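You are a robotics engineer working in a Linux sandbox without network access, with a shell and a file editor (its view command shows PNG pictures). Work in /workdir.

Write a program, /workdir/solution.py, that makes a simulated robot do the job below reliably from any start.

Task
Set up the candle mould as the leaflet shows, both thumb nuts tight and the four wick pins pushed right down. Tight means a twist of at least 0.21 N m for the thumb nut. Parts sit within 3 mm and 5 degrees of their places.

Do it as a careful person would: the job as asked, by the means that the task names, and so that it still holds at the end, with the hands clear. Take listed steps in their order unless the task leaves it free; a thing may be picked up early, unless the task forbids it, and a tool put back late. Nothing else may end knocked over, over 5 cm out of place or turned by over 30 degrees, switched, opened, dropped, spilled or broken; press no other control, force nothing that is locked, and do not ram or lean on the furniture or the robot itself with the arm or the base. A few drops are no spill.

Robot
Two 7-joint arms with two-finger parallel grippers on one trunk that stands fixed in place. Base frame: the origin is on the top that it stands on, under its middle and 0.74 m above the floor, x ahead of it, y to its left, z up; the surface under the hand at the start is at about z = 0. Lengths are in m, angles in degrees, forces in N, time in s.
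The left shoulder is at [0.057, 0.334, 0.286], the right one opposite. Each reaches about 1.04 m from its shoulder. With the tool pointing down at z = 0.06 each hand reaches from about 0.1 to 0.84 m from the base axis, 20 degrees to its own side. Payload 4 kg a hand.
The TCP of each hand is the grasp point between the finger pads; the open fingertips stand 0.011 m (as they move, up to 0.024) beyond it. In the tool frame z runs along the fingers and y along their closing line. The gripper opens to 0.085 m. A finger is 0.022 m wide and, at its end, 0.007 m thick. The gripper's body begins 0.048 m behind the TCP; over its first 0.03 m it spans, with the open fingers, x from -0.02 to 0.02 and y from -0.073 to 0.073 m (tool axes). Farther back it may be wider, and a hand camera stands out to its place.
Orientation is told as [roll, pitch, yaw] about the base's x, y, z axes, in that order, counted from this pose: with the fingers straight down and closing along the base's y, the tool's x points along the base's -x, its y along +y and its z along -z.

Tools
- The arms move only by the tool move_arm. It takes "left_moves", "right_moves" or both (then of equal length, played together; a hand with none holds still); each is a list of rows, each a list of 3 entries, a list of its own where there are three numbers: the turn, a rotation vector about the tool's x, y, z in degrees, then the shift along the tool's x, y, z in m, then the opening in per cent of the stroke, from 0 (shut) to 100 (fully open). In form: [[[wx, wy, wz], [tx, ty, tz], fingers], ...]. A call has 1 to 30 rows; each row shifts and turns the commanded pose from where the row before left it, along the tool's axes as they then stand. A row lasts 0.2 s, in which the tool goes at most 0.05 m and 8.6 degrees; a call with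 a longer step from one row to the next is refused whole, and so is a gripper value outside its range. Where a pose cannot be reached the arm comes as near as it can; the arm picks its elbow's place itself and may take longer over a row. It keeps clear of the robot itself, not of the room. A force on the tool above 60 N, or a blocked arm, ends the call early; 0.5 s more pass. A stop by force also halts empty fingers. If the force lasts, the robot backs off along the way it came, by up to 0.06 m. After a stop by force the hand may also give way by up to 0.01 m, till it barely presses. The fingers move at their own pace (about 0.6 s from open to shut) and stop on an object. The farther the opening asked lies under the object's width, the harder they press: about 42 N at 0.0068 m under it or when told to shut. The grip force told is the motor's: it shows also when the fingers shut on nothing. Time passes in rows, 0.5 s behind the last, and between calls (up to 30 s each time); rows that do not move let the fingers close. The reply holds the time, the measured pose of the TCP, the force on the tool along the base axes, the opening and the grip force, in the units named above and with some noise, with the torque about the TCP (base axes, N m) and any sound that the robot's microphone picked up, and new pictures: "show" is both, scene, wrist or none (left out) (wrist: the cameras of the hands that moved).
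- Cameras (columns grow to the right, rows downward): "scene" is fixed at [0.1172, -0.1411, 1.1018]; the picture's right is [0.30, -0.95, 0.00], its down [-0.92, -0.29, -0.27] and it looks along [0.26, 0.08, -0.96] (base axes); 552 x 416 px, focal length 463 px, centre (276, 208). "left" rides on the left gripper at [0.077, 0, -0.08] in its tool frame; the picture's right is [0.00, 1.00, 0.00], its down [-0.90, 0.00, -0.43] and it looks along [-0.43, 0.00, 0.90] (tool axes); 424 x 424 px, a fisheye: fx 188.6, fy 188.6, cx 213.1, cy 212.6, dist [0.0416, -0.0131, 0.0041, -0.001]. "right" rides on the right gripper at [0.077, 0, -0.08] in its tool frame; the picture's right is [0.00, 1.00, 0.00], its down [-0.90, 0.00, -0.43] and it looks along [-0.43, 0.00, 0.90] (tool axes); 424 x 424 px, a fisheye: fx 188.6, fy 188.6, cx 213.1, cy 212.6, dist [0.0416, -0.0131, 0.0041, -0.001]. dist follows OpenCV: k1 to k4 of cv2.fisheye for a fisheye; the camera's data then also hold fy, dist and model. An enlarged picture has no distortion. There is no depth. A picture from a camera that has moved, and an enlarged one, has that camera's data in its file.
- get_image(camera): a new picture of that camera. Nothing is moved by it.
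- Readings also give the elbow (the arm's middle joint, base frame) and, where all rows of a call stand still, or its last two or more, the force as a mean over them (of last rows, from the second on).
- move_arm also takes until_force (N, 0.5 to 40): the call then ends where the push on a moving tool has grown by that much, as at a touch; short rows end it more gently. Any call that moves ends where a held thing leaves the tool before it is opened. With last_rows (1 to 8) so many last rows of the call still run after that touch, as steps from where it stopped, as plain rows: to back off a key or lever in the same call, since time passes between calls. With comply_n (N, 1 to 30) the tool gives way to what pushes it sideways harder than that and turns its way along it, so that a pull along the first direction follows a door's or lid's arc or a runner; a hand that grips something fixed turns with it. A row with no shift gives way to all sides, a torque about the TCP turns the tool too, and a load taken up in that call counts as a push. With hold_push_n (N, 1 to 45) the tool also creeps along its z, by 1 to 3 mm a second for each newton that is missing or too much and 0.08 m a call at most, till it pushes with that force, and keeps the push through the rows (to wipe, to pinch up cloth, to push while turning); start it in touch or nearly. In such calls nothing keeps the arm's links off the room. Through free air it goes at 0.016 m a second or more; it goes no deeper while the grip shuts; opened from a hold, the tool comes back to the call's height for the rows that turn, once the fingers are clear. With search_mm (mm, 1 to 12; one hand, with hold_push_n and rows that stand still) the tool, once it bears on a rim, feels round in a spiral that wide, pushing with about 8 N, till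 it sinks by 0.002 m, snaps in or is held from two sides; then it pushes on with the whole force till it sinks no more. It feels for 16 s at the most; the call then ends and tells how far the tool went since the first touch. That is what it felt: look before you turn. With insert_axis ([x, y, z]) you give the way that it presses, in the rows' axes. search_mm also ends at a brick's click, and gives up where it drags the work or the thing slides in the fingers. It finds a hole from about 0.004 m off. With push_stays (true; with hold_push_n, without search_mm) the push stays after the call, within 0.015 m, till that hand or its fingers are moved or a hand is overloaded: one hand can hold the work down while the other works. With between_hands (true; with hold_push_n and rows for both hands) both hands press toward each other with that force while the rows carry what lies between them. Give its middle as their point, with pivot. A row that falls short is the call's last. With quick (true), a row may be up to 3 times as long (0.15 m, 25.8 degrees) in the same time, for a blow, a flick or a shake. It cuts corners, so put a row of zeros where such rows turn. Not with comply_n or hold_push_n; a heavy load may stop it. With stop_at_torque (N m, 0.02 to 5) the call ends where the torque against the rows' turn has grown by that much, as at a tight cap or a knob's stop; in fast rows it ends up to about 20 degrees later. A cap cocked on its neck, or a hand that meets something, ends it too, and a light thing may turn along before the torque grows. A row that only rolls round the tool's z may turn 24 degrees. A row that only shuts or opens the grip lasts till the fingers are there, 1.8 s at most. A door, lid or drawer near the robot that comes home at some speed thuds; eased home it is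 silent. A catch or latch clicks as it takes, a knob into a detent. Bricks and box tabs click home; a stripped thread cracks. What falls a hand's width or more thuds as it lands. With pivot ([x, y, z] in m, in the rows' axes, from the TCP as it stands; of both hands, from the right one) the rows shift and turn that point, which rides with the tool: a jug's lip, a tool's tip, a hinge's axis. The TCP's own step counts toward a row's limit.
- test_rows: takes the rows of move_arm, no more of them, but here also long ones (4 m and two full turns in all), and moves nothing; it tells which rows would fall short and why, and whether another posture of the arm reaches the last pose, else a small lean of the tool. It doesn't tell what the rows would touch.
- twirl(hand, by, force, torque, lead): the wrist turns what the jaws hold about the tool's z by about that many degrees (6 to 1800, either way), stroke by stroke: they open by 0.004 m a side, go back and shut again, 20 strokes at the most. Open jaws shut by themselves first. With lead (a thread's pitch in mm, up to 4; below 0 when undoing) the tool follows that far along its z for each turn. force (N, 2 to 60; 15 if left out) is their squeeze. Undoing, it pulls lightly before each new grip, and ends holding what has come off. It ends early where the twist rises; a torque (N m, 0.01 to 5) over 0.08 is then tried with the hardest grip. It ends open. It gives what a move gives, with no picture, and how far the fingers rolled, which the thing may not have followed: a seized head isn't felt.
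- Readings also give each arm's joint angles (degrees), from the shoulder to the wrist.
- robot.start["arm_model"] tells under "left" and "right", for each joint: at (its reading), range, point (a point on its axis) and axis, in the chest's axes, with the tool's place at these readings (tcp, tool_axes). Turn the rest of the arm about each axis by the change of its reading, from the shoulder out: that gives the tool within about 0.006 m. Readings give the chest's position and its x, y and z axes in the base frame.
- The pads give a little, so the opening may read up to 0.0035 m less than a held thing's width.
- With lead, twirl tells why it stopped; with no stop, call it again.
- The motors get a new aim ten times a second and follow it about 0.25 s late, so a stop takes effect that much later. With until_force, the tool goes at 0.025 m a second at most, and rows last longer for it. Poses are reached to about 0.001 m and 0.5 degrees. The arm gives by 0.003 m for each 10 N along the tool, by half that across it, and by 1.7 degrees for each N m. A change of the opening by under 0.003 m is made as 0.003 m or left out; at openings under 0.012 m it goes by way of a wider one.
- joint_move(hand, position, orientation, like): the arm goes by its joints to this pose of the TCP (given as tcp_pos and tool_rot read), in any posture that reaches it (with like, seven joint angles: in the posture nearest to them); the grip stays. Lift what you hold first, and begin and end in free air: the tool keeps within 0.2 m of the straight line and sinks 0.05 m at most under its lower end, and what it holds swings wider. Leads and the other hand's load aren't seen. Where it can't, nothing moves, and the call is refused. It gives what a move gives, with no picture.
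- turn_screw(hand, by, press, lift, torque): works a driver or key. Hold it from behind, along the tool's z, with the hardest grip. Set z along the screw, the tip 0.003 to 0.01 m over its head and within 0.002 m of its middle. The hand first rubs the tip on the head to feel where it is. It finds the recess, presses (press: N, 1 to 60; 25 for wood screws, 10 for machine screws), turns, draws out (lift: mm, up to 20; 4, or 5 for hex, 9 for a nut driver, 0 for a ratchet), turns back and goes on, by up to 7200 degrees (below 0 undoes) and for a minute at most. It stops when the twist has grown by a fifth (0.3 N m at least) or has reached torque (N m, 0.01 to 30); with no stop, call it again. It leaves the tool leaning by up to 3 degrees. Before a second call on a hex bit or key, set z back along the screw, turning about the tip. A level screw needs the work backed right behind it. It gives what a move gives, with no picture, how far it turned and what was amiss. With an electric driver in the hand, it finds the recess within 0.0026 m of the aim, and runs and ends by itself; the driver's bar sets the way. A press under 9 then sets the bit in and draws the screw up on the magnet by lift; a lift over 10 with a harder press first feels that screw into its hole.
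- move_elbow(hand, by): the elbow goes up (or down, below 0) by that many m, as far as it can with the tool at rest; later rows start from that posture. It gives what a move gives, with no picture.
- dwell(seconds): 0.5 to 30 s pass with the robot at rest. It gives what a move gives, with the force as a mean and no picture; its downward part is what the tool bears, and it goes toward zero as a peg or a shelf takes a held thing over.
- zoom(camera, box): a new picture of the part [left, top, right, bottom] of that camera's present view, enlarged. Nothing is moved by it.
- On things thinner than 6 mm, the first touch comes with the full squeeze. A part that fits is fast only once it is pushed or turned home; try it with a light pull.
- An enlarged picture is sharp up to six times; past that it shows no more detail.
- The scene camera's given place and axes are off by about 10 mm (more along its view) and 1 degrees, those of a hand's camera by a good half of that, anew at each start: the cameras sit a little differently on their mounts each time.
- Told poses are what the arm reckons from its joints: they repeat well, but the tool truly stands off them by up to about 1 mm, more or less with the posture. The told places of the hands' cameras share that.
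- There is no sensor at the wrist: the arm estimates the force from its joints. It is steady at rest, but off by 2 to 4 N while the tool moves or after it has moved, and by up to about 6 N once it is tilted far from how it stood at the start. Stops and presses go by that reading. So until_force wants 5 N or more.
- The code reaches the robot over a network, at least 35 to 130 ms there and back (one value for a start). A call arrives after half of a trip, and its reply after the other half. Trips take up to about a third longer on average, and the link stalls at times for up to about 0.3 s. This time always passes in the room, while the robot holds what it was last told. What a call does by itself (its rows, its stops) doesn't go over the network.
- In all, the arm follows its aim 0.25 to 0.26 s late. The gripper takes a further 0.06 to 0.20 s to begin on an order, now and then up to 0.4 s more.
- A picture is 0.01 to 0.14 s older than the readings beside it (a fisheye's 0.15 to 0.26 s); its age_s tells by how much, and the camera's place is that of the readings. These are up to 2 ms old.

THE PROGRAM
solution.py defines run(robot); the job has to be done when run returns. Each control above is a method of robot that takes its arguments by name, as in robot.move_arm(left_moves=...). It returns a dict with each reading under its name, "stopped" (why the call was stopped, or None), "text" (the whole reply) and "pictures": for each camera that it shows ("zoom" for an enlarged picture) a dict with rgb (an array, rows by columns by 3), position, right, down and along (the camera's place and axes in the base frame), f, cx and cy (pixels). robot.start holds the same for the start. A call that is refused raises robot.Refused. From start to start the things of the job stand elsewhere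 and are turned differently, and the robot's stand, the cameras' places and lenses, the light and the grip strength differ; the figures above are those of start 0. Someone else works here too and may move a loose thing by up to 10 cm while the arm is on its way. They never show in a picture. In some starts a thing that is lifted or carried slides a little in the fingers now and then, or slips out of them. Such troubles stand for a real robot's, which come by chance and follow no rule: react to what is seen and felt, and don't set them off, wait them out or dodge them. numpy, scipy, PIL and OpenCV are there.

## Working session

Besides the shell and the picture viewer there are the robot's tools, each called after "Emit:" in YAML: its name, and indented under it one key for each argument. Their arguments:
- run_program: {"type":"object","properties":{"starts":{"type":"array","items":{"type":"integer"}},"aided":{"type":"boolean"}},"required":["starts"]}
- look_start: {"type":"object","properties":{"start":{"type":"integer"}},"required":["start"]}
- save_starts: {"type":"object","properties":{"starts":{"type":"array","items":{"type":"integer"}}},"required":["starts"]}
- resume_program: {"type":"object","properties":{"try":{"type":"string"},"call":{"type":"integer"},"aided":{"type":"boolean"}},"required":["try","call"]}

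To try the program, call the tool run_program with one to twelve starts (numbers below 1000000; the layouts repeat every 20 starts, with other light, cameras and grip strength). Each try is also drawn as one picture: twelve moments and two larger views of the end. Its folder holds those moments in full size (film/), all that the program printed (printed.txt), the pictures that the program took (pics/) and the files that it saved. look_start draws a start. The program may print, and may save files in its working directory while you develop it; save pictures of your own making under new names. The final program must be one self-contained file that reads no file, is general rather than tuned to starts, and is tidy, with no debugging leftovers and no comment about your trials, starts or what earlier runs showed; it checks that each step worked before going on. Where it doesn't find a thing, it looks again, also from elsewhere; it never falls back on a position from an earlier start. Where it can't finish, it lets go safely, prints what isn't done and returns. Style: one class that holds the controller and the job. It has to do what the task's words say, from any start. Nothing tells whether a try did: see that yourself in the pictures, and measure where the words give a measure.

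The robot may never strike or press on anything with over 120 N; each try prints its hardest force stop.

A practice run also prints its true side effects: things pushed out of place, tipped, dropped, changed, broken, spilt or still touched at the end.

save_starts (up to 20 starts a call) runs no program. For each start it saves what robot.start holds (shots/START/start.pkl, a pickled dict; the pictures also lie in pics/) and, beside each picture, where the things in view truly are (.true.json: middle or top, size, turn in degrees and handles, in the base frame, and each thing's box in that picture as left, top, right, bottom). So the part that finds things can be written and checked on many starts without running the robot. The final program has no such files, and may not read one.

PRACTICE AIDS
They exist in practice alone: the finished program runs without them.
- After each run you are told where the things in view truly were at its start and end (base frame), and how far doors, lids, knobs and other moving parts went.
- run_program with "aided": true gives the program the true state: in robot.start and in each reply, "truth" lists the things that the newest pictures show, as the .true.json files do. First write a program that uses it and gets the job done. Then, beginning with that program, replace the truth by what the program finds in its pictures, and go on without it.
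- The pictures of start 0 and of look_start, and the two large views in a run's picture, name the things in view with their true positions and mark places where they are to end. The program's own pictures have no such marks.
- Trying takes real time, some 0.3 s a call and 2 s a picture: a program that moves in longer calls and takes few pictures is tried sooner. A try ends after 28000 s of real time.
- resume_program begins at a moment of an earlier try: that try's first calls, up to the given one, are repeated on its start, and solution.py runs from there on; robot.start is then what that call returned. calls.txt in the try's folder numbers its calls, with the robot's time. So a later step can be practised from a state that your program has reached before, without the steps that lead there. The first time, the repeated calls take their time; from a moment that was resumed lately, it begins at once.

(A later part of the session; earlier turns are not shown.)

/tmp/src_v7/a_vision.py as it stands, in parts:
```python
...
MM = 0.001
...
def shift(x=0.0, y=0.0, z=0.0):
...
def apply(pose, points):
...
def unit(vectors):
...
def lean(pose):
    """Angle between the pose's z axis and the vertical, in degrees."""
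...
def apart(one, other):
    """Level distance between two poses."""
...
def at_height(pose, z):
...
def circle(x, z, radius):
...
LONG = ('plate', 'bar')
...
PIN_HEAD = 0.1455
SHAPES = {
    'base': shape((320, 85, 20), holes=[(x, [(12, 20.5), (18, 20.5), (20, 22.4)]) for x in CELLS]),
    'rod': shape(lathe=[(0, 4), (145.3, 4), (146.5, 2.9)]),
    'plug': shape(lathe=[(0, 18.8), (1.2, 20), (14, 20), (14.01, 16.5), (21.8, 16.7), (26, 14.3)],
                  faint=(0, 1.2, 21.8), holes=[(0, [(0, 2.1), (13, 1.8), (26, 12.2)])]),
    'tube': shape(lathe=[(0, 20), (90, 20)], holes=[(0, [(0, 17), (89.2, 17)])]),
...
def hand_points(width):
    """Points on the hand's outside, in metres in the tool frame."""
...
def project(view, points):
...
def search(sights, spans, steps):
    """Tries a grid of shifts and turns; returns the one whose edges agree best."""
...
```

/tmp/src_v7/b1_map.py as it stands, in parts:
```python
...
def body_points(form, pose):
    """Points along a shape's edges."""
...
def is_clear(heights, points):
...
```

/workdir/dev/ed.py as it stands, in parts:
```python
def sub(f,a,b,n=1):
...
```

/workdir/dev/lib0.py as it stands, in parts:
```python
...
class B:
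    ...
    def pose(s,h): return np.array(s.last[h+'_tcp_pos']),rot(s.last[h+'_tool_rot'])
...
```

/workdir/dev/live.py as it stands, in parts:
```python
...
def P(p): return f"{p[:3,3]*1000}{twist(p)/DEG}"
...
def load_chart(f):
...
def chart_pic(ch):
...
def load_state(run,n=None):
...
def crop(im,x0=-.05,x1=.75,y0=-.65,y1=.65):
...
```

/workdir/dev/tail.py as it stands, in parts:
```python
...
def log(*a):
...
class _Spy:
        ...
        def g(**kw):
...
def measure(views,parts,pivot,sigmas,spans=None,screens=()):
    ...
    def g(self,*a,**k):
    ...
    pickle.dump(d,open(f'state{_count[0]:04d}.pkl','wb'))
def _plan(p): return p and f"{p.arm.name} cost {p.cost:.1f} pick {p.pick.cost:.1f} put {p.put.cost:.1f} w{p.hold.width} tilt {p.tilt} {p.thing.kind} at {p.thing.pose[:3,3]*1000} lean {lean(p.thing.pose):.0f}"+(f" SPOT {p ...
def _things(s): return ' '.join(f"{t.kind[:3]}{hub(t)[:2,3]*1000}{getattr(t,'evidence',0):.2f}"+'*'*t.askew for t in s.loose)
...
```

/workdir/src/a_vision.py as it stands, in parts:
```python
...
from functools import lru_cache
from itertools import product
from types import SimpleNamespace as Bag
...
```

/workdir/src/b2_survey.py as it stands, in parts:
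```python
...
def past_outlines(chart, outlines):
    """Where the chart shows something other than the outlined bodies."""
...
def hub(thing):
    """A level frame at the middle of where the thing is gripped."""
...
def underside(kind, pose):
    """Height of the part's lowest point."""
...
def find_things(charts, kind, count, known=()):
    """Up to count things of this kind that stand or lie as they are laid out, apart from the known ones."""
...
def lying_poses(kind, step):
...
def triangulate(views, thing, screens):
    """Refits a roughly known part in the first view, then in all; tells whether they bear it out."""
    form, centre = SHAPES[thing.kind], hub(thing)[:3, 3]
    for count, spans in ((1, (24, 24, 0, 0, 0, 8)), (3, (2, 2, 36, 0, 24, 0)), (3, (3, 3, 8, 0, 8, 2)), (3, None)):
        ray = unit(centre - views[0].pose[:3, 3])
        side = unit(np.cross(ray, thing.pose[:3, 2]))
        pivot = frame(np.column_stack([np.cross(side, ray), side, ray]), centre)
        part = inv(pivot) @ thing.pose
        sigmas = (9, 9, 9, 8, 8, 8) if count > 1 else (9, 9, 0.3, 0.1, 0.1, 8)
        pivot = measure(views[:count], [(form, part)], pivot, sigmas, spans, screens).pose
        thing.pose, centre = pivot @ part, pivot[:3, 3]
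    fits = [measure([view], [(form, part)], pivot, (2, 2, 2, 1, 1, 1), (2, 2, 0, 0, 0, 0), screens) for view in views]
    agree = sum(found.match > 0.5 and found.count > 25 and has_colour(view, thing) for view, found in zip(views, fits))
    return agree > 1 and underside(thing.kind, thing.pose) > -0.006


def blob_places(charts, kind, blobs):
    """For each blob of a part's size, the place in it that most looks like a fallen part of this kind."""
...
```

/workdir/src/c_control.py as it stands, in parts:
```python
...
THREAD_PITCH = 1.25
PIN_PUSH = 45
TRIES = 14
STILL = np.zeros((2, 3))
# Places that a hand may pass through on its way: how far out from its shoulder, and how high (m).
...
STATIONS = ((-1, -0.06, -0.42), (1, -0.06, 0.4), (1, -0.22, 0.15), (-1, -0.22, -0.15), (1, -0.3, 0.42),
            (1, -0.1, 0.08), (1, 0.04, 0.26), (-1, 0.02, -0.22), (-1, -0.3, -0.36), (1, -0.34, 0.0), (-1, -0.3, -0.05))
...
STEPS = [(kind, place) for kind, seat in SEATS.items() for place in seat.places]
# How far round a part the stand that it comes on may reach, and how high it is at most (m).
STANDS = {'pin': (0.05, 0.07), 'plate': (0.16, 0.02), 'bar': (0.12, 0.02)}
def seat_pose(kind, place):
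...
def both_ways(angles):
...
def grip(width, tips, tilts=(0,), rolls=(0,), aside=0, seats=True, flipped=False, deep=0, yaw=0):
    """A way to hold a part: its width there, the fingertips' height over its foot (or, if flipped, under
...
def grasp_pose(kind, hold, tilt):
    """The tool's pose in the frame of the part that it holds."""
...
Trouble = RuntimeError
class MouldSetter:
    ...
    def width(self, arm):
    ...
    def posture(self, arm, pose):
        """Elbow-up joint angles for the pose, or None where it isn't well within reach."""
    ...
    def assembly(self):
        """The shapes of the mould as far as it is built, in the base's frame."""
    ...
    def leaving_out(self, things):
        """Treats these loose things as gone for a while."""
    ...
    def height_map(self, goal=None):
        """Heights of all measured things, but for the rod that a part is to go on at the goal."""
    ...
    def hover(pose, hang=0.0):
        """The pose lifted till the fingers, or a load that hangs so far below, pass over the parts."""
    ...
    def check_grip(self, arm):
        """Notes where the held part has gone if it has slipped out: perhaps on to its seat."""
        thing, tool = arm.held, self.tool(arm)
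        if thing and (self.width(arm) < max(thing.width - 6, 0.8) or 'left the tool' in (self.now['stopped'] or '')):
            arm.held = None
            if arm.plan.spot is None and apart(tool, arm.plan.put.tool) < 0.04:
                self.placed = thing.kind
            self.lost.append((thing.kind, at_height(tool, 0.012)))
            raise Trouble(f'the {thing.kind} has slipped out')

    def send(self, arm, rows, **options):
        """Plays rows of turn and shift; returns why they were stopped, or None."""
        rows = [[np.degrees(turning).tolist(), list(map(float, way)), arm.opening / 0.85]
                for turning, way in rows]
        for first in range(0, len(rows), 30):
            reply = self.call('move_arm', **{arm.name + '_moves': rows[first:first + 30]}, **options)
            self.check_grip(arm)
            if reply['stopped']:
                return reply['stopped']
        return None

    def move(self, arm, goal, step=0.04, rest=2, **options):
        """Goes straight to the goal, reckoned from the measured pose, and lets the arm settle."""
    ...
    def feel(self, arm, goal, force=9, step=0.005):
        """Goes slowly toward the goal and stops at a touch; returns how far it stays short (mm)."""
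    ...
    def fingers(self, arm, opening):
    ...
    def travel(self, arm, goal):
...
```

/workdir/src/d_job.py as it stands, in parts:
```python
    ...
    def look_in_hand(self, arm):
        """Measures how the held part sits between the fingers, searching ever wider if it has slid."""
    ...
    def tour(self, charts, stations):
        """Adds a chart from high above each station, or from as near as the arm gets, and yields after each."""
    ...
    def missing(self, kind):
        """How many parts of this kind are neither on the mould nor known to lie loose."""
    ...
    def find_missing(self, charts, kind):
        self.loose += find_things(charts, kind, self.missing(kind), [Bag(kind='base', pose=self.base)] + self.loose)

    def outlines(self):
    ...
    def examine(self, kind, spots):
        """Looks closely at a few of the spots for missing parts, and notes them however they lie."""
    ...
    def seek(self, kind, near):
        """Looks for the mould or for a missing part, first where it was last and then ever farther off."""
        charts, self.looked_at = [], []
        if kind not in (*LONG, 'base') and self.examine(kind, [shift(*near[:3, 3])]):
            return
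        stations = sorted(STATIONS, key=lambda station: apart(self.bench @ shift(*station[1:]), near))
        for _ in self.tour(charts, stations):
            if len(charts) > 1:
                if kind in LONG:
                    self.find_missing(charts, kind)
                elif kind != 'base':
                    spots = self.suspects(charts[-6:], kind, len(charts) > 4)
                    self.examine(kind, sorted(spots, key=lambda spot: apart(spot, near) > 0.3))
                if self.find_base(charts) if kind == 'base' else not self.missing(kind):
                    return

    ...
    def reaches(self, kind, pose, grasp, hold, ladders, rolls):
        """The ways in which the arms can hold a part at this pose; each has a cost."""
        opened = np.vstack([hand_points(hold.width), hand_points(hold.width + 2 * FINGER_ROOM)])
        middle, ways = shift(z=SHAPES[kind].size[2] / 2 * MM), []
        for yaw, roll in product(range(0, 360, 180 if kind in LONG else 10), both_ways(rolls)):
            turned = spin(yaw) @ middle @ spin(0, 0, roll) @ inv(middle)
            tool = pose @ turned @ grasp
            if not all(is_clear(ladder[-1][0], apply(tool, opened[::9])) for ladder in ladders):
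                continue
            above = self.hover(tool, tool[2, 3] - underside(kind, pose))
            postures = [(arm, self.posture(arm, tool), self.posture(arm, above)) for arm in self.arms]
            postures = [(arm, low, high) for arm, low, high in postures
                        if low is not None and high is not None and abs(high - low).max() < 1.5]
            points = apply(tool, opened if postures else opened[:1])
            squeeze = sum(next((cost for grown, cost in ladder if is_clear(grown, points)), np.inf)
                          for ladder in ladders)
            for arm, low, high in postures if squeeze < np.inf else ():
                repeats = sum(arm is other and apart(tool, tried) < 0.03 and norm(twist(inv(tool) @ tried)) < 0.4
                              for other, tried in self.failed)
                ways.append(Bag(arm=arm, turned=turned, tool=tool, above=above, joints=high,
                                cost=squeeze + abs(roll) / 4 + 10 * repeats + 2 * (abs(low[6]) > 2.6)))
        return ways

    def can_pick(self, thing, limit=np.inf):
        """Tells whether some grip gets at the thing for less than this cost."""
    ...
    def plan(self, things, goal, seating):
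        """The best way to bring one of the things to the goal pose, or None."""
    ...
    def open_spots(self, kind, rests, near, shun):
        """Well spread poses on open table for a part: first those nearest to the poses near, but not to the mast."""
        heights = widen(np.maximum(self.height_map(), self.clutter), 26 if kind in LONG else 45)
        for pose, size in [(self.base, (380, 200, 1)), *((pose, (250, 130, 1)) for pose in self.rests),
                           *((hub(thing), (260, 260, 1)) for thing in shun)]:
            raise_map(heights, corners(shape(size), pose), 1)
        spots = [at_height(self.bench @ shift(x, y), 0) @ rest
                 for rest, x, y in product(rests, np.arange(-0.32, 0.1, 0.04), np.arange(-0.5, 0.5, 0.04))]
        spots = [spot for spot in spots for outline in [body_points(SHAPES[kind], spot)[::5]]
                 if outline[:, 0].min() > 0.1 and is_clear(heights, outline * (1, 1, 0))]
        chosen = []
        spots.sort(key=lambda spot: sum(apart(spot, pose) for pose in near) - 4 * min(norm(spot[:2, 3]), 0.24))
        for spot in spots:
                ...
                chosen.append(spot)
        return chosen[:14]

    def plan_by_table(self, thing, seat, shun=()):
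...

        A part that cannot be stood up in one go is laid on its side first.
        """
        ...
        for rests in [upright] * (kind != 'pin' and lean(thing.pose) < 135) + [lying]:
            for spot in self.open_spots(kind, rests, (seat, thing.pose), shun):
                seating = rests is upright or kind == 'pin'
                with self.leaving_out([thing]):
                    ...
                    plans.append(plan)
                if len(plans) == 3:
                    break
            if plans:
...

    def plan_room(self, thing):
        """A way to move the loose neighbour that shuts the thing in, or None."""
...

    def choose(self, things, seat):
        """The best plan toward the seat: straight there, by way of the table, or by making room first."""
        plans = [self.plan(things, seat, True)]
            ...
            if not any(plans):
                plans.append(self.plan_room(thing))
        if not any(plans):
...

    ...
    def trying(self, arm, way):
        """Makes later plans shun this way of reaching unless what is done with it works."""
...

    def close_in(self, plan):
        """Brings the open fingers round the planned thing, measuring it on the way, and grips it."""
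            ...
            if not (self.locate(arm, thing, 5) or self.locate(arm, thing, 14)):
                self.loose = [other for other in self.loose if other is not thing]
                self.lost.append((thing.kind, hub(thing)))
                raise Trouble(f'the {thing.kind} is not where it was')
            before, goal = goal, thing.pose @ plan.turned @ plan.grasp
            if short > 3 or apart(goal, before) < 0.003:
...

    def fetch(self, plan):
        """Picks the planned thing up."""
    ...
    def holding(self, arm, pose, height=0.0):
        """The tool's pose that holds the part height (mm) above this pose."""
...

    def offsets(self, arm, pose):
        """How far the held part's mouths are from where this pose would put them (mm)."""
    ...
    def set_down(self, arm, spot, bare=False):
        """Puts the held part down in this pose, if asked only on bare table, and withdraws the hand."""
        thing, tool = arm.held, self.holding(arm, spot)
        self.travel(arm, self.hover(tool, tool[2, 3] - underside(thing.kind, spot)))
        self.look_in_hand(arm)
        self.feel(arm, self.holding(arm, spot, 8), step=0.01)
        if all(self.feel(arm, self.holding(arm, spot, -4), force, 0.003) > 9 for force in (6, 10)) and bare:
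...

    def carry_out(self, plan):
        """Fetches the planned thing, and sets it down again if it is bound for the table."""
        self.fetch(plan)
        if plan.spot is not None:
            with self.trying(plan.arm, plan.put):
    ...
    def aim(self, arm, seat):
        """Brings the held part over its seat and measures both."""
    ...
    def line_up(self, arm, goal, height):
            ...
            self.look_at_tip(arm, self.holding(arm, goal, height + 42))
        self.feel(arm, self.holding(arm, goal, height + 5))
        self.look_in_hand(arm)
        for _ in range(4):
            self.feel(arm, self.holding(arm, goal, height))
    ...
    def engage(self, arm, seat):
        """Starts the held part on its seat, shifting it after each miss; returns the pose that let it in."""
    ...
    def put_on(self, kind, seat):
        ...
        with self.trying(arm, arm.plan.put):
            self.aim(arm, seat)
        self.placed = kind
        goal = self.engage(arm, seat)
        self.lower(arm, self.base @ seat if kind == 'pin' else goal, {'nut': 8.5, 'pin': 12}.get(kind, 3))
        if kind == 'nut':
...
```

```bash
cd /workdir && sed -n 259,427p src/a_vision.py
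```

```text
def project(view, points):
    ray = (points - view.pose[:3, 3]) @ view.pose[:3, :3]
    if view.dist is None:
        return view.centre + view.f * ray[..., :2] / np.maximum(ray[..., 2:], 1e-4)
    angle = np.arctan2(norm(ray[..., :2], axis=-1), ray[..., 2])
    radius = view.f * angle * np.polyval([*view.dist[::-1], 1], angle ** 2)
    return view.centre + unit(ray[..., :2]) * radius[..., None]


def sample(image, pixels):
    flat = pixels.reshape(-1, 2).astype(np.float32)
    table = np.pad(flat, ((0, 512 - len(flat) % 512), (0, 0))).reshape(-1, 512, 2)
    values = cv2.remap(image, table, None, cv2.INTER_LINEAR).reshape((-1,) + image.shape[2:])
    return values[:len(flat)].reshape(pixels.shape[:-1] + image.shape[2:])


def in_sight(view, points, screens=()):
    """Tells which points lie in the picture and are hidden by neither hand nor screens."""
    eye, pixels = view.pose[:3, 3], project(view, points)
    seen = ((pixels > 3) & (pixels < np.array(view.rgb.shape[1::-1]) - 4)).all(1)
    if view.boxes is not None:
        _, _, near, far = pierce(view.boxes, view.tool, points[seen], eye)
        seen[seen] = (far < near).all(0)
    for form, pose in screens:
        seen[seen] = ~hides(form, pose, points[seen], eye)
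    return seen


def sight(view, parts, pivot, screens=()):
    """The edge points that the parts should show in the view; a fit moves them about pivot."""
    eye, rows = view.pose[:3, 3], []
    for form, pose in parts:
        for edge in form.edges + silhouette(form, apply(inv(pose), eye) / MM):
            rows.append(np.column_stack([apply(pose, edge[:, :3] * MM), edge[:, 3:] @ pose[:3, :3].T,
                                         np.full(len(edge), len(rows))]))
    rows = np.vstack(rows)
    cells = np.column_stack([project(view, rows[:, :3]) // 4, rows[:, 6]])
    rows = rows[np.unique(cells, axis=0, return_index=True)[1]]
    rows = rows[abs((unit(eye - rows[:, :3]) * rows[:, 3:6]).sum(1)) < 0.98]
    rows = rows[in_sight(view, rows[:, :3], [*parts, *screens])]
    back = inv(pivot)
    found = Bag(view=view, pivot=pivot, points=apply(back, rows[:, :3]), along=rows[:, 3:6] @ back[:3, :3].T)
    if len(rows) > 8:
        pixels, normal, _ = edge_pixels(found, np.eye(4))
        near = cKDTree(pixels).query(pixels, 8)[1]
        gap = abs(((pixels[near] - pixels[:, None]) * normal[:, None]).sum(2))
        parallel = abs((normal[near] * normal[:, None]).sum(2)) > 0.9
        close = norm(pixels[near] - pixels[:, None], axis=2) < 8
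        clear = ~(close & parallel & (gap < 3) & (rows[near, 6] != rows[:, None, 6])).any(1)
        found.points, found.along = found.points[clear], found.along[clear]
    return found


def edge_pixels(seen, change):
    """Pixels, edge normals and the pixels' derivatives by a further shift and turn."""
    pose = seen.pivot @ change
    points = apply(pose, seen.points)
    pixels = project(seen.view, points)
    by_shift = np.stack([(project(seen.view, points + 1e-5 * axis) - pixels) / 1e-5
                         for axis in pose[:3, :3].T], -1)
    along = unit(np.einsum('nij,nj->ni', by_shift, seen.along))
    slope = np.concatenate([by_shift, np.cross(seen.points[:, None], by_shift)], -1)
    return pixels, along[:, ::-1] * [-1, 1], slope


def find_edges(view, pixels, normal, reach):
    """Offset along each normal to the likeliest edge within reach, and its weight."""
    half = int(np.ceil(reach)) + 1
    steps = np.arange(-half, half + 1.0)
    along = normal[:, ::-1] * [1, -1]
    probes = (pixels[:, None, None] + steps[:, None, None] * normal[:, None, None]
              + np.array([[-1.5], [0], [1.5]]) * along[:, None, None])
    gx, gy = sample(view.gx, probes).mean(2), sample(view.gy, probes).mean(2)
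    across, lengthwise = (norm(gx * way[:, None, :1] + gy * way[:, None, 1:], axis=2)
                          for way in (normal, along))
    before, here, after = across[:, :-2], across[:, 1:-1], across[:, 2:]
    peak = (here >= before) & (here > after) & (here > 1.6 * view.noise) & (here > 2 * lengthwise[:, 1:-1])
    best = (peak * np.sqrt(here) * np.exp(-2 * (steps[1:-1] / half) ** 2)).argmax(1)
    before, here, after, peak = (a[np.arange(len(best)), best] for a in (before, here, after, peak))
    fine = np.clip(0.5 * (before - after) / (before - 2 * here + after - 1e-9), -0.5, 0.5)
    return steps[1:-1][best] + fine, peak * here ** 2 / (here ** 2 + (3 * view.noise) ** 2)


def edge_field(view, blur):
    """The directions of the picture's sharp edges as double-angle vectors of length 0 to 1."""
    gx, gy = (g - cv2.GaussianBlur(g, (0, 0), 5) for g in (np.float32(view.gx), np.float32(view.gy)))
    xx, yy, xy = (np.einsum('ijk,ijk->ij', a, b) for a, b in ((gx, gx), (gy, gy), (gx, gy)))
    energy = cv2.dilate(xx + yy, np.ones((5, 5))) + (2 * view.noise) ** 2
    return cv2.GaussianBlur(np.dstack([(xx - yy) / energy, 2 * xy / energy]), (0, 0), blur)


def search(sights, spans, steps):
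    """Tries a grid of shifts and turns; returns the one whose edges agree best."""
    axes = [np.arange(-round(span / step), round(span / step) + 1) * step for span, step in zip(spans, steps)]
    grid = np.stack(np.meshgrid(*axes), -1).reshape(-1, 6).astype(np.float32)
    score = -1e-3 * norm(grid / steps, axis=1)
    for seen in sights:
        if len(seen.points):
            pixels, normal, slope = (np.float32(a[::len(a) // 160 + 1]) for a in edge_pixels(seen, np.eye(4)))
            blur = max(0.5, 0.5 * np.median(abs(slope[..., :3]).max((1, 2))) * steps[0])
            probes = pixels + (grid @ slope.reshape(-1, 6).T).reshape(len(grid), -1, 2)
            doubled = np.column_stack([normal[:, 0] ** 2 - normal[:, 1] ** 2, 2 * normal.prod(1)])
            score += sample(edge_field(seen.view, blur), probes).reshape(len(grid), -1) @ doubled.ravel()
    best = grid[score.argmax()]
    return frame(turn(best[3:]), best[:3])


def fit(sights, sigmas, offset=np.eye(4), reaches=(1.5, 1.0, 0.6, 0.6)):
    """Robust fit of the edges. The pivot already lies by offset from where it was expected."""
    sights = [seen for seen in sights if len(seen.points)]
    change, prior = np.eye(4), np.asarray(sigmas, float) ** -2
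    if not sights:
        return Bag(change=change, match=0.0, count=0)
    for reach in reaches:
        rows = []
        for seen in sights:
            pixels, normal, slope = edge_pixels(seen, change)
            span = max(2.0, reach * MM * np.median(norm(slope[..., :3], axis=2)))
            rows.append(np.column_stack([np.einsum('ni,nij->nj', normal, slope),
                                         *find_edges(seen.view, pixels, normal, span),
                                         np.full(len(pixels), span / 4)]))
        rows = np.vstack(rows)
        slope, (gap, weight, scale) = rows[:, :6], rows[:, 6:].T
        moved = np.concatenate([(offset @ change)[:3, 3], twist(offset @ change)])
        step = np.zeros(6)
        for widen in (3, 2, 1, 1, 1, 1):
            trust = weight / (1 + ((gap - slope @ step) / (scale * widen)) ** 2) / 4
            step = np.linalg.solve(slope.T @ (slope * trust[:, None]) + np.diag(prior),
                                   slope.T @ (trust * gap) - prior * moved)
        change = change @ frame(turn(step[3:]), step[:3])
    good = (weight > 0) & (abs(gap - slope @ step) < 2 * scale)
    return Bag(change=change, match=good.mean(), count=int(good.sum()))


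def measure(views, parts, pivot, sigmas, spans=None, screens=()):
    """Where the rigid group of parts, given in the pivot's frame, really is.

    sigmas and spans hold three shifts in mm and three turns in degrees along the pivot's axes.
    """
    def sights(pose):
        return [sight(view, [(form, pose @ place) for form, place in parts], pose, screens) for view in views]

    offset = np.eye(4)
    if spans is not None:
        size = max(max(norm(place[:3, 3]) / MM, form.reach) for form, place in parts)
        steps = max(1.0, max(spans[:3]) / 14) * np.array([1, 1, 2] + [1 / max(size, 20) / DEG] * 3)
        while (2 * np.rint(spans / steps) + 1).prod() > 30000:
            steps *= 1.1
        offset = search(sights(pivot), np.array(spans) * UNITS, steps * UNITS)
    result = fit(sights(pivot @ offset), np.array(sigmas) * UNITS, offset)
    result.pose = pivot @ offset @ result.change
    return result


def pin_swing(views, head):
    """By how many degrees a held pin has swung about its head (given in the tool frame),
    told from how far the two flanks of its shaft reach in most of the views."""
    swings = np.linspace(-14, 14, 141)
    tips = np.array([apply(head @ spin(0, swing), (0, 0, -PIN_HEAD)) for swing in swings])
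    outward = np.argsort(norm(np.subtract(*(project(views[0], apply(views[0].tool, points))
                                            for points in (tips, head[:3, 3]))), axis=1))
    across = np.add.outer(np.arange(-3, 3.1, 0.3), (-2.5, -0.9, 0.9, 2.5)) * MM
    probes = tips[outward, None, None] + across[..., None] * head[:3, 1]
    shades = np.array([sample(np.float32(view.rgb), project(view, apply(view.tool, probes))) for view in views])
    flanks = np.median(norm(shades[..., ::2, :] - shades[..., 1::2, :], axis=-1).min(-1), axis=0)
    score = np.cumsum(np.log(cv2.dilate(flanks, np.ones((1, 3))) / 10 + 1e-3).clip(-1, 0.5), axis=0)
    return swings[outward[score.max(1).argmax()]]
```

```bash
cd /workdir && grep -n "DROPPED bar" -A12 runs/021_start148/log.txt | cut -c1-200; ls runs/021_start148/chart* | tr '\n' ' ' | sed 's/runs.021_start148.chart//g' | cut -c1-400; echo; ls runs/021_start148/state*| tr '\n' ' ' | sed 's/runs.021_start148.state//g'
```

```text
647:DROPPED bar [347.3  86.6 228.2]
648-TRUTH [('pin guide bar', [0.434, 0.069, 0.005], [0.0, 0.01])]
649-!! take: RuntimeError dropped on purpose
650-!! install: RuntimeError dropped on purpose
651-  SEEK bar [347.3  86.6  12. ]
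652-      #680 t1224 joint l  [366.  128.9 420.4] [-0.1  0.1 46.1] F[1.9 0.9 0.1] T[-13  34  -8] w33.6 g0 
653-      #682 t1226 move_ l  [366.  128.9 420.3] [ 0.   0.1 46.2] F[1.9 0.8 0. ] T[-11  36  -8] w84.8 g0 
654-      #690 t1229 joint l  [244.1 197.2 420. ] [-0.2  0.  46.1] F[-0.2 -0.9  0.9] T[ 18 -23  14] w84.8 g0 
655-      #692 t1231 move_ l  [244.4 197.  420.3] [ 0.   0.  46.2] F[-0.1 -1.   0.8] T[ 18 -21  14] w84.8 g0 
656-      #700 t1242 joint l  [ 56.2 595.  420. ] [   0.2    0.1 -178.7] F[-0.3 -0.3 -1.1] T[ 24 -12  -2] w84.8 g0 
657-      #702 t1247 joint r  [ 361.2 -374.9  422.2] [  -0.1   -0.1 -111.5] F[0.2 0.4 0.3] T[  4 -11  25] w29.2 g0 
658-      #703 t1252 joint r  [168.   -4.8 420.4] [  0.   -0.2 -44.1] F[0.5 1.2 0.1] T[ 1 -4 17] w29.2 g0 
659-      #705 t1254 move_ r  [168.3  -5.  420.3] [  0.   -0.2 -43.7] F[0.3 1.6 0.7] T[  7 -12   1] w84.8 g0 
0031.pkl 0038.pkl 0050.pkl 0062.pkl 0075.pkl 0102.pkl 0112.pkl 0480.pkl 0490.pkl 0689.pkl 0699.pkl 0712.pkl 0722.pkl 0736.pkl 0746.pkl 0759.pkl 0772.pkl 0782.pkl 0794.pkl 0804.pkl 0817.pkl 0827.pkl 0840.pkl 0850.pkl 0864.pkl 0874.pkl 0887.pkl 0900.pkl 0910.pkl 0922.pkl 0932.pkl 0945.pkl 0955.pkl 0968.pkl 0978.pkl 0992.pkl 1002.pkl 1015.pkl 1028.pkl 1038.pkl 1050.pkl 1060.pkl 1073.pkl 1083.pkl 1096

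0075.pkl 0088.pkl 0134.pkl 0180.pkl 0199.pkl 0245.pkl 0279.pkl 0358.pkl 0388.pkl 0419.pkl 0450.pkl 0466.pkl 0543.pkl 0578.pkl 0609.pkl 0659.pkl 0679.pkl 0804.pkl 0932.pkl 1060.pkl 1188.pkl 1316.pkl 1444.pkl 1572.pkl 1700.pkl 1828.pkl 1956.pkl 1958.pkl 
```

```bash
cd /workdir && python - <<'E'
exec(open('dev/live.py').read())
s=load_state('021_start148',679); print(P(s.base))
ims=[]
for n in (689,699,712,722,736,746,759,772,782,794):
    c=load_chart(f'runs/021_start148/chart{n:04d}.pkl'); print(n,c.eye*1000)
    ims.append(np.ascontiguousarray(crop(chart_pic(c),.15,.6,-.2,.35)))
print(ims[0].shape)
cv2.imwrite('v/a.png',np.vstack([np.hstack(ims[:5]),np.hstack(ims[5:])]))
E
```

```text
[374.1  80.7  -0.1][-0.  -0.  94.5]
689 [317.9  75.1 491.8]
699 [196.2 143.1 491.7]
712 [109.1  42.6 497.9]
722 [191.1 -55.6 497.7]
736 [ 79.5  -9.5 491.2]
746 [454.  258.4 491.4]
759 [ 432.9 -121.   498.3]
772 [351.7 396.  491.6]
782 [162.5 393.  491.2]
794 [ 115.4 -267.5  498.3]
(225, 275, 3)
```

View /workdir/v/a.png

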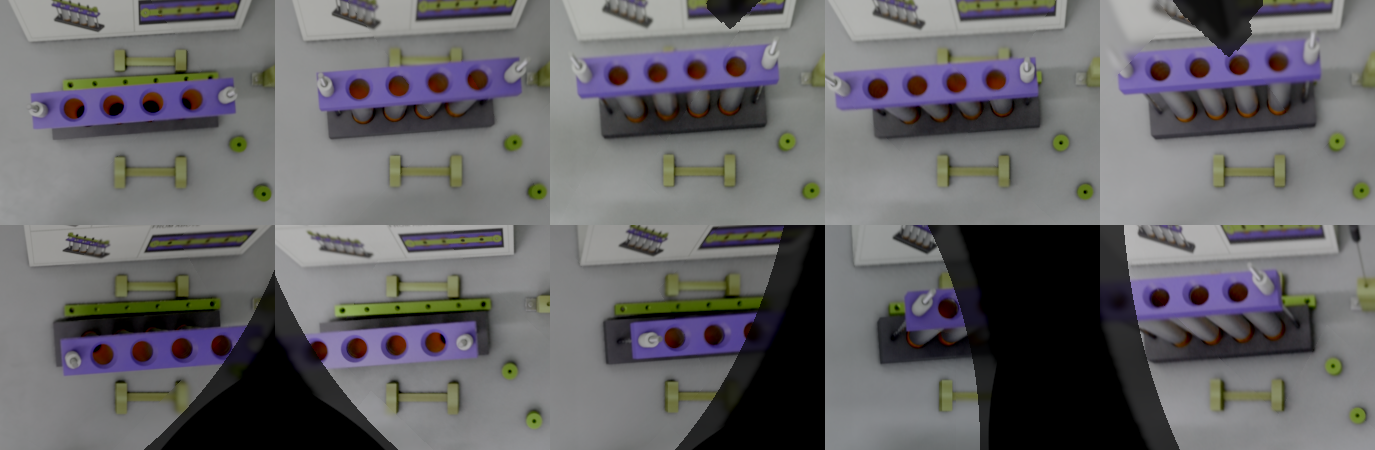

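```bash
cd /workdir && python - <<'E'
import glob,re
for f in sorted(glob.glob('runs/0[12]*/log.txt')):
    L=open(f).read().split('\n'); tg=None; pw=None
    for i,l in enumerate(L):
        m=re.search(r'#(\d+) t(\d+) (\w+) (\w) (.*?)\[(.*?)\].* w([\d.]+) g(\d+)',l)
        if not m: continue
        t=int(m[2]); g=int(m[8]); w=float(m[7])
        if pw is not None and g>15 and pg<5 and w>1: tg=t
        pw,pg=w,g
        if 'left the tool' in l:
            k=re.search(r'the (\w+) has slipped','\n'.join(L[i:i+4]))
            print(f[5:17],k and k[1],'dt',tg and t-tg,m[3],m[5],m[6])
E
```

```text
013_start100 None dt 5 joint   293.3 126.2 238.6
017_start126 plug dt 7 joint   134.8 161.  231. 
018_start133 plug dt 5 joint   408.9 270.7 242.2
018_start133 plug dt 11 move_ until=9  394.  105.5 140. 
018_start135 plug dt 6 joint   354.8  81.1 238.2
018_start136 None dt 692 joint   477.  828.6 259.9
019_start139 spacer dt 3 move_    264.2 -115.   231.2
019_start139 tube dt 6 joint    87.9 178.3 427.3
019_start139 tube dt 3 move_   299.9 244.4 187. 
020_start100 plug dt 3 move_   232.9 360.2 214.5
020_start100 plug dt 3 move_   553.1 290.8 238.3
020_start126 plug dt 3 move_   113.5 229.3 238.5
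020_start126 plate dt 2 move_   253.6 100.4 197.3
020_start133 plug dt 5 joint   403.8 318.  229.4
020_start136 tube dt 5 joint   376.1 271.5 286.7
020_start136 spacer dt 4 joint    338.2 -178.5  233.4
020_start136 spacer dt 7 joint   269.4 -54.8 181.1
020_start139 pin dt 29 move_ until=7   392.4 -137.7  166.9
020_start139 None dt 18 joint   163.2 440.3 430.6
021_start100 plug dt 11 move_ until=9  381.8  50.  149.6
021_start100 tube dt 3 move_   303.7 264.7 239.1
021_start100 tube dt 3 move_   572.9 207.2 239.7
021_start100 tube dt 4 move_   434.3 242.1 232.6
021_start136 nut dt 8 joint    267.7 -147.   222.7
021_start148 plug dt 7 joint   381.2  -8.2 238.2
```

```bash
cd /workdir && grep -h "stopped" runs/01[7-9]*/log.txt runs/02*/log.txt | grep -v "TOUCH\|left the tool" | grep "^ *#" | cut -c1-260 | head -30; grep -c "leant" runs/0[12]*/log.txt | grep -v ":0"; grep -h "hardest\|side eff" runs/02[01]*/printed.txt | head
```

```text
      #348 t849 joint l  [ 435.1 1058.5  239.1] [  4.5 -36.4  21.2] F[-11.3  -8.3  -2.5] T[ 38   5 -32] w83.2 g0 stopped (left hand): the force on the tool passed its limit at 68 N (the readings are from after the stop) stops so far: 1, the hardest at 68 N
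      #349 t852 joint l  [ 451.1 1005.6  259.5] [ 20.2 -19.   -3.9] F[-10.6  -5.1   2.3] T[-30  -3 -46] w82.8 g0 stopped (left hand): the arm was blocked (hand on something outside) stops so far: 2, the hardest at 68 N
      #519 t1237 joint l  [464.5 761.5 254.3] [ -0.7   6.2 142.6] F[-12.4 -10.5  12. ] T[ 25 -25  -1] w80.4 g0 stopped (left hand): the arm was blocked (hand on something outside) stops so far: 1
      #723 t1902 move_ l  [453.3 795.2 268. ] [ -7.7   0.7 150.2] F[-1.9 -0.8  3.6] T[  9 -42  -5] w86.0 g1 stopped in row 1 (left hand): the arm was blocked (hand on something outside) stops so far: 2
      #964 t2640 joint l  [484.6 805.3 239.8] [  2.2   7.  174.6] F[ 1.7  2.1 -1. ] T[-28  -2 -21] w85.1 g1 stopped (left hand): the arm was blocked (hand on something outside) stops so far: 3
      #965 t2644 joint l  [483.  823.2 240.1] [ -0.3  13.4 152.3] F[-2.9  0.5 -1.6] T[-43  -3 -17] w85.1 g2 stopped (left hand): the arm was blocked (hand on something outside) stops so far: 4
      #966 t2646 joint l  [468.8 836.2 246.6] [ -2.6  24.6 146.8] F[-12.4  13.9   1.7] T[ 42  32 -94] w85.7 g2 stopped (left hand): the arm was blocked (hand on something outside) stops so far: 5
      #968 t2650 joint l  [456.6 821.5 274.4] [ -2.2  25.2 145.5] F[-0.8  0.8  0.9] T[-47 -78 -19] w84.8 g0 stopped (left hand): the force on the tool passed its limit at 62 N (the readings are from after the stop) stops so far: 6, the hardest at 62 N
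      #659 t1137 move_ l until=9 [ 229.  -208.5   59.4] [  2.2 -54.4 177.7] F[-1.3  1.4 -2.8] T[-15 -31  13] w29.7 g38 stopped in row 22 (left hand): the arm was blocked (hand on something outside) the left wrist leant on something, up to 67 N hardest press of
      #660 t1140 move_ l until=6 [ 231.9 -213.    47.1] [  2.7 -54.6 177.2] F[-1.2  2.2 -2.5] T[-24  -9  28] w29.7 g39 stopped in row 12 (left hand): the arm was blocked (hand on something outside) the left wrist leant on something, up to 66 N hardest press of
      #661 t1142 move_ l until=10 [ 231.9 -212.4   46.9] [  2.7 -54.5 176.9] F[-1.5  2.1 -2.2] T[-19 -23  33] w29.7 g39 stopped in row 6 (left hand): the arm was blocked (hand on something outside) the left wrist leant on something, up to 69 N hardest press of
runs/021_start136/log.txt:4
```

```bash
cd /workdir && ls runs/021_start145/chart* runs/021_start145/state* | tail -32 | tr '\n' ' ' | sed 's/runs.021_start145.//g'; python - <<'E'
exec(open('dev/live.py').read())
s=load_state('021_start145'); print(P(s.base))
for t in s.loose:
    if t.kind in LONG: print(t.kind,P(t.pose),lean(t.pose),t.match)
fs=sorted(glob.glob('runs/021_start145/chart*'))[-2:]
ims=[]
for f in fs:
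    c=load_chart(f); print(f,c.eye*1000)
    t=[t for t in s.loose if t.kind=='plate'][0]
    tl=min(c.tiles,key=lambda v:abs(project(v,t.pose[:3,3])-212).max())
    im=tl.rgb[:,:,::-1].copy()
    for u in project(tl,body_points(SHAPES['plate'],t.pose)): cv2.circle(im,(int(u[0]),int(u[1])),0,(0,0,255),-1)
    ims+= [im,c.whole.rgb[:,:,::-1]]
cv2.imwrite('v/a.png',np.hstack(ims))
E
```

```text
chart0031.pkl chart0038.pkl chart0050.pkl chart0062.pkl chart0202.pkl chart0212.pkl chart0327.pkl chart0341.pkl chart0556.pkl chart0570.pkl state0062.pkl state0092.pkl state0127.pkl state0160.pkl state0184.pkl state0266.pkl state0297.pkl state0313.pkl state0389.pkl state0420.pkl state0462.pkl state0526.pkl state0546.pkl state0573.pkl [324.2 -11.   -0.6][ 0.  -0.  95.4]
bar [464.4 220.3   0. ][  -0.     0.  -179.9] 0.0003975093447293701 0.7722040549378679
plate [269.3  -7.4  13.8][-13.4 -17.3  92.6] 19.582263417306915 0.7761194029850746
runs/021_start145/chart0556.pkl [271.1  25.  500.5]
runs/021_start145/chart0570.pkl [ 148.4 -102.8  503.9]
```

View /workdir/v/a.png

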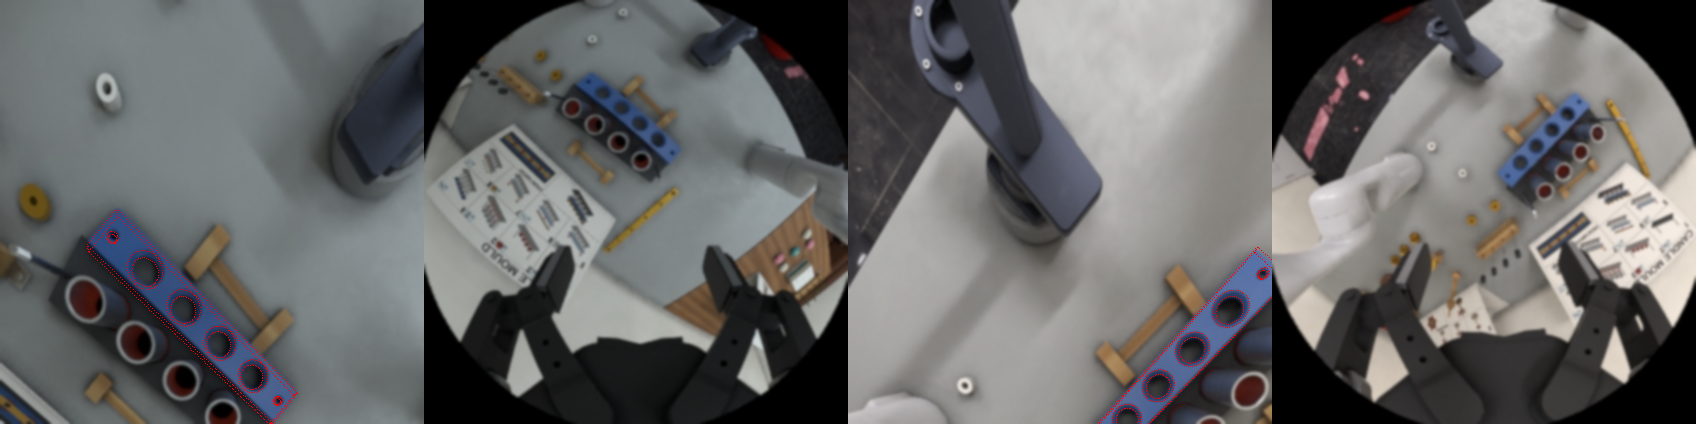

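```bash
cd /workdir && cp -r src /tmp/src_v8 && cat dev/ed.py && cat > /tmp/e1.py <<'E'
exec(open('dev/ed.py').read())
# --- pins that lie on the table
sub(B,'''        thing.pose, centre = pivot @ part, pivot[:3, 3]
    fits =''','''        thing.pose, centre = pivot @ part, pivot[:3, 3]
    if thing.kind == 'pin' and thing.pose[2, 3] < 0.002 and centre[2] < 0.016:
        rest = max(lying_poses('pin', 2), key=lambda pose: pose[:3, 2] @ thing.pose[:3, 2])
        part = shift(*-apply(rest, (0, 0, PIN_HEAD)) * (1, 1, 0)) @ rest
        pivot = measure(views, [(form, part)], shift(*centre[:2]), (9, 9, 0.3, 0.1, 0.1, 8), (8, 8, 0, 0, 0, 4), screens).pose
        thing.pose, thing.askew = pivot @ part, False
    fits =''')
sub(B,"found.match > 0.5 and found.count > 25 and has_colour","found.match > 0.45 and found.count > 25 and has_colour")
# --- long parts behind the mould
sub(D,'''        self.loose += find_things(charts, kind, self.missing(kind), [Bag(kind='base', pose=self.base)] + self.loose)
''','''        built = [Bag(kind=other, pose=self.base @ seat_pose(other, place)) for other, place in self.built]
        self.loose += find_things(charts, kind, self.missing(kind), [Bag(kind='base', pose=self.base)] + built + self.loose)
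''')
sub(D,'''        if kind not in (*LONG, 'base') and self.examine(kind, [shift(*near[:3, 3])]):
            return
        stations = sorted(STATIONS, key=lambda station: apart(self.bench @ shift(*station[1:]), near))
        for _ in self.tour(charts, stations):
            if len(charts) > 1:
''','''        if kind not in (*LONG, 'base') and self.examine(kind, [near]):
            return
        stations = sorted(STATIONS, key=lambda station: apart(self.bench @ shift(*station[1:]), near))
        stack = [body_points(form, self.base @ place) for form, place in self.assembly()[1:]]
        for _ in self.tour(charts, stations):
            if kind in LONG:
                charts[-1].seen &= past_outlines(charts[-1], stack)
            if len(charts) > 1:
''')
sub(C,"self.lost.append((thing.kind, at_height(tool, 0.012)))","self.lost.append((thing.kind, shift(*tool[:2, 3], 0.012)))")
sub(D,'''                self.loose = [other for other in self.loose if other is not thing]
                self.lost.append((thing.kind, hub(thing)))
                raise Trouble(f'the {thing.kind} is not where it was')
''','''                self.lose(thing)
''')
sub(D,'''    def close_in(self, plan):''','''    def lose(self, thing):
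        """Gives up what is known of a loose thing, so that it is sought anew."""
        self.loose = [other for other in self.loose if other is not thing]
        self.lost.append((thing.kind, thing.pose @ shift(z=PIN_HEAD) if thing.kind == 'pin' else hub(thing)))
        raise Trouble(f'the {thing.kind} is not where it was')

    def close_in(self, plan):''')
# --- clearance after measuring in the hand
sub(C,'''            self.check_grip(arm)
            if reply['stopped']:
''','''            self.check_grip(arm)
            if 'blocked' in (reply['stopped'] or ''):
                raise Trouble(f'the {arm.name} arm is blocked')
            if reply['stopped']:
''')
sub(D,'''    def offsets(self, arm, pose):''','''    def has_room(self, arm, pose):
        """Tells whether the hand's body stays clear while it holds its part in this pose."""
        points = hand_points(self.width(arm))
        return is_clear(self.height_map(), apply(self.holding(arm, pose), points[points[:, 2] < -0.06]))

    def offsets(self, arm, pose):''')
sub(D,'''        thing, tool = arm.held, self.holding(arm, spot)
        self.travel(arm, self.hover(tool, tool[2, 3] - underside(thing.kind, spot)))
        self.look_in_hand(arm)
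''','''        thing, planned = arm.held, inv(arm.plan.grasp)
        tool = spot @ arm.plan.grasp
        self.travel(arm, self.hover(tool, tool[2, 3] - underside(thing.kind, spot)))
        self.look_in_hand(arm)
        if not self.has_room(arm, spot):
            thing.in_hand = shift(*hub(Bag(kind=thing.kind, pose=thing.in_hand))[:3, 3]) \\
                @ inv(hub(Bag(kind=thing.kind, pose=planned))) @ planned
''')
sub(D,'''        self.feel(arm, self.holding(arm, goal, height + 5))
        self.look_in_hand(arm)
''','''        if not self.has_room(arm, goal):
            raise Trouble(f'the {arm.held.kind} has turned too far in the fingers')
        self.feel(arm, self.holding(arm, goal, height + 5))
        self.look_in_hand(arm)
''')
sub(D,'''            self.aim(arm, seat)
        self.placed = kind
        goal = self.engage(arm, seat)
''','''            self.aim(arm, seat)
            self.placed = kind
            goal = self.engage(arm, seat)
''')
# --- cheaper reaches, more spots
sub(D,'''            postures = [(arm, self.posture(arm, tool), self.posture(arm, above)) for arm in self.arms]
            postures = [(arm, low, high) for arm, low, high in postures
                        if low is not None and high is not None and abs(high - low).max() < 1.5]
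''','''            postures = [(arm, low, high) for arm in self.arms for low in [self.posture(arm, tool)] if low is not None
                        for high in [self.posture(arm, above)] if high is not None and abs(high - low).max() < 1.5]
''')
sub(D,"        return chosen[:14]","        return chosen[:70]")
sub(D,'''            for spot in self.open_spots(kind, rests, (seat, thing.pose), shun):
                seating''','''            for tried, spot in enumerate(self.open_spots(kind, rests, (seat, thing.pose), shun)):
                seating''')
sub(D,"                if len(plans) == 3:\n","                if len(plans) == 3 or plans and tried > 12:\n")
# --- dragging
sub(D,'''    def choose(self, things, seat):
        """The best plan toward the seat: straight there, by way of the table, or by making room first."""''','''    def plan_drag(self, thing):
        """A way to draw a long thing lengthwise into the open under the shut fingertips, or None."""
        kind, hold, ladders = thing.kind, grip(0, 0, aside=11), self.ladders([thing])
        heights, hand = np.maximum(ladders[0][-1][0], ladders[1][-2][0]), hand_points(0)
        ends = [apply(thing.pose, np.array(point) * MM) + (0, 0, rise * MM) for *point, rise in DRAGS.get(kind, ())]
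        for length, (head, tail) in product(np.arange(0.08, 0.41, 0.04), permutations(ends)):
            way = unit((head - tail) * (1, 1, 0))
            path = [shift(*way * part) for part in np.linspace(0, length, 12)]
            with self.leaving_out([thing]):
                helps = is_clear(heights, np.linspace(head, head + way * (length + 0.04), 90)) \\
                    and self.can_pick(Bag(kind=kind, pose=shift(*way * (length - 0.03)) @ thing.pose), 9)
            for tilt in both_ways((0, 15, 30, 45)) if helps else ():
                picks = [pick for pick in self.reaches('pin', shift(*head), grasp_pose('pin', hold, tilt), hold, ladders, (0,))
                         if pick.cost < 14 and all(self.posture(pick.arm, step @ pick.tool) is not None
                                                   and is_clear(heights, apply(step @ pick.tool, hand)) for step in path)]
                if picks:
                    pick = min(picks, key=lambda pick: pick.cost)
                    return Bag(cost=pick.cost, arm=pick.arm, thing=thing, hold=None, pick=pick, slide=path[-1])
        return None

    def choose(self, things, seat):
        """The best plan toward the seat: straight there, by way of the table, or by making room first."""''')
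sub(D,"plans.append(self.plan_room(thing))","plans.append(self.plan_room(thing) or self.plan_drag(thing))")
sub(D,'''    def carry_out(self, plan):
        """Fetches the planned thing, and sets it down again if it is bound for the table."""
        self.fetch(plan)
''','''    def drag(self, plan):
        """Slides the planned thing along the table; where that leaves it has to be seen."""
        arm, thing = plan.arm, plan.thing
        with self.trying(arm, plan.pick):
            self.fingers(arm, 0)
            self.travel(arm, self.hover(plan.pick.tool))
            self.feel(arm, shift(z=0.012) @ plan.pick.tool, step=0.01)
            if self.feel(arm, shift(z=-0.005) @ plan.pick.tool, 6, 0.002) > 11:
                raise Trouble(f'the hand cannot get at the {thing.kind}')
            self.send(arm, [STILL] * 5, hold_push_n=DRAG_PUSH)
            self.move(arm, plan.slide @ self.tool(arm), 0.01, hold_push_n=DRAG_PUSH)
            thing.pose = plan.slide @ thing.pose
            self.lose(thing)

    def carry_out(self, plan):
        """Fetches the planned thing, and sets it down again if it is bound for the table."""
        if plan.hold is None:
            self.drag(plan)
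        self.fetch(plan)
''')
sub(C,"PIN_PUSH = 45\n","PIN_PUSH = 45\nDRAG_PUSH = 10\n")
sub(C,"# How far round a part the stand","""# Where the long parts are pressed to be dragged: a point on the axis, and how far the top is above it (mm).
DRAGS = {'plate': ((-125, 0, 6.5, 7), (125, 0, 6.5, 7)), 'bar': ((-125, 0, 5, 5), (125, 0, 5, 5)),
         'pin': ((0, 0, 25, 1.5), (0, 0, 112, 1.5))}
# How far round a part the stand""")
sub(A,"from itertools import product","from itertools import permutations, product")
E
python /tmp/e1.py && sed -i 's/def _plan(p): return p and/def _plan(p): return f"{p.arm.name} DRAG {p.thing.kind} cost {p.cost} {P(p.pick.tool)} by {p.slide[:3,3]*1000}" if p and p.hold is None else p and/' dev/tail.py && python dev/t41.py pin 2>&1 | grep "True\|d[0-9] \|d[12][0-9] "
```

```text
def sub(f,a,b,n=1):
    s=open(f).read(); assert s.count(a)>=1,(f,a); assert n!=1 or s.count(a)==1,(f,a,s.count(a)); open(f,'w').write(s.replace(a,b))
A,C,D,B='src/a_vision.py','src/c_control.py','src/d_job.py','src/b2_survey.py'
020_start100/t1130.pkl pin False d18 lean162 under-20 all 0.39/125 0.66/83/-0.23 0.26/18/0.08 0.42/53/-0.19
020_start136/t0931.pkl pin True d1 lean103 under-1 all 0.67/346 0.80/148/0.88 0.65/139/0.95 0.60/72/0.73
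020_start138/t0719.pkl pin True d2 lean88 under-0 all 0.61/264 0.65/103/1.19 0.48/84/1.02 0.79/77/1.09
020_start138/t0735.pkl pin True d23 lean90 under20 all 0.69/272 0.75/145/0.77 0.68/130/0.72 1.00/10/0.52
020_start138/t0808.pkl pin True d2 lean88 under-0 all 0.59/243 0.63/100/1.24 0.51/91/1.03 0.77/56/0.74
020_start139/t0620.pkl pin True d2 lean88 under2 all 0.72/337 0.79/112/0.86 0.72/123/0.71 0.68/104/0.83
020_start139/t1281.pkl pin True d2 lean88 under-0 all 0.71/355 0.63/107/0.94 0.62/100/0.96 0.63/107/0.95
020_start149/t0689.pkl pin False d20 lean88 under-0 all 0.46/225 0.44/71/-0.29 0.54/79/-0.28 0.51/89/-0.32
020_start149/t0701.pkl pin False d26 lean123 under-32 all 0.23/116 0.28/41/0.48 0.26/48/0.88 0.20/33/0.64
020_start149/t0713.pkl pin False d26 lean26 under-71 all 0.19/52 0.29/33/0.21 0.09/7/-0.07 0.11/9/-0.08
020_start149/t1314.pkl pin False d1 lean88 under-0 all 0.54/281 0.58/97/0.53 0.61/95/0.66 0.50/100/0.56
020_start149/t1338.pkl pin False d26 lean104 under-21 all 0.32/142 0.26/36/0.27 0.38/55/0.29 0.29/46/0.26
021_start142/t0955.pkl pin False d2 lean88 under0 all 0.41/212 0.36/71/0.85 0.50/81/0.81 0.42/69/0.86
021_start142/t0971.pkl pin True d10 lean88 under-0 all 0.42/225 0.40/77/0.80 0.44/76/1.10 0.53/89/0.71
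021_start142/t1074.pkl pin False d26 lean50 under-52 all 0.38/126 0.22/27/1.08 0.51/71/0.43 0.33/22/0.04
021_start142/t1090.pkl pin True d3 lean88 under-0 all 0.44/249 0.56/96/0.92 0.44/80/0.81 0.48/102/0.74
021_start142/t1148.pkl pin False d13 lean110 under-28 all 0.31/164 0.42/70/-0.26 0.28/48/-0.29 0.27/50/-0.22
021_start142/t1311.pkl pin False d5 lean91 under-6 all 0.43/227 0.40/78/-0.19 0.43/70/-0.15 0.49/85/-0.32
```

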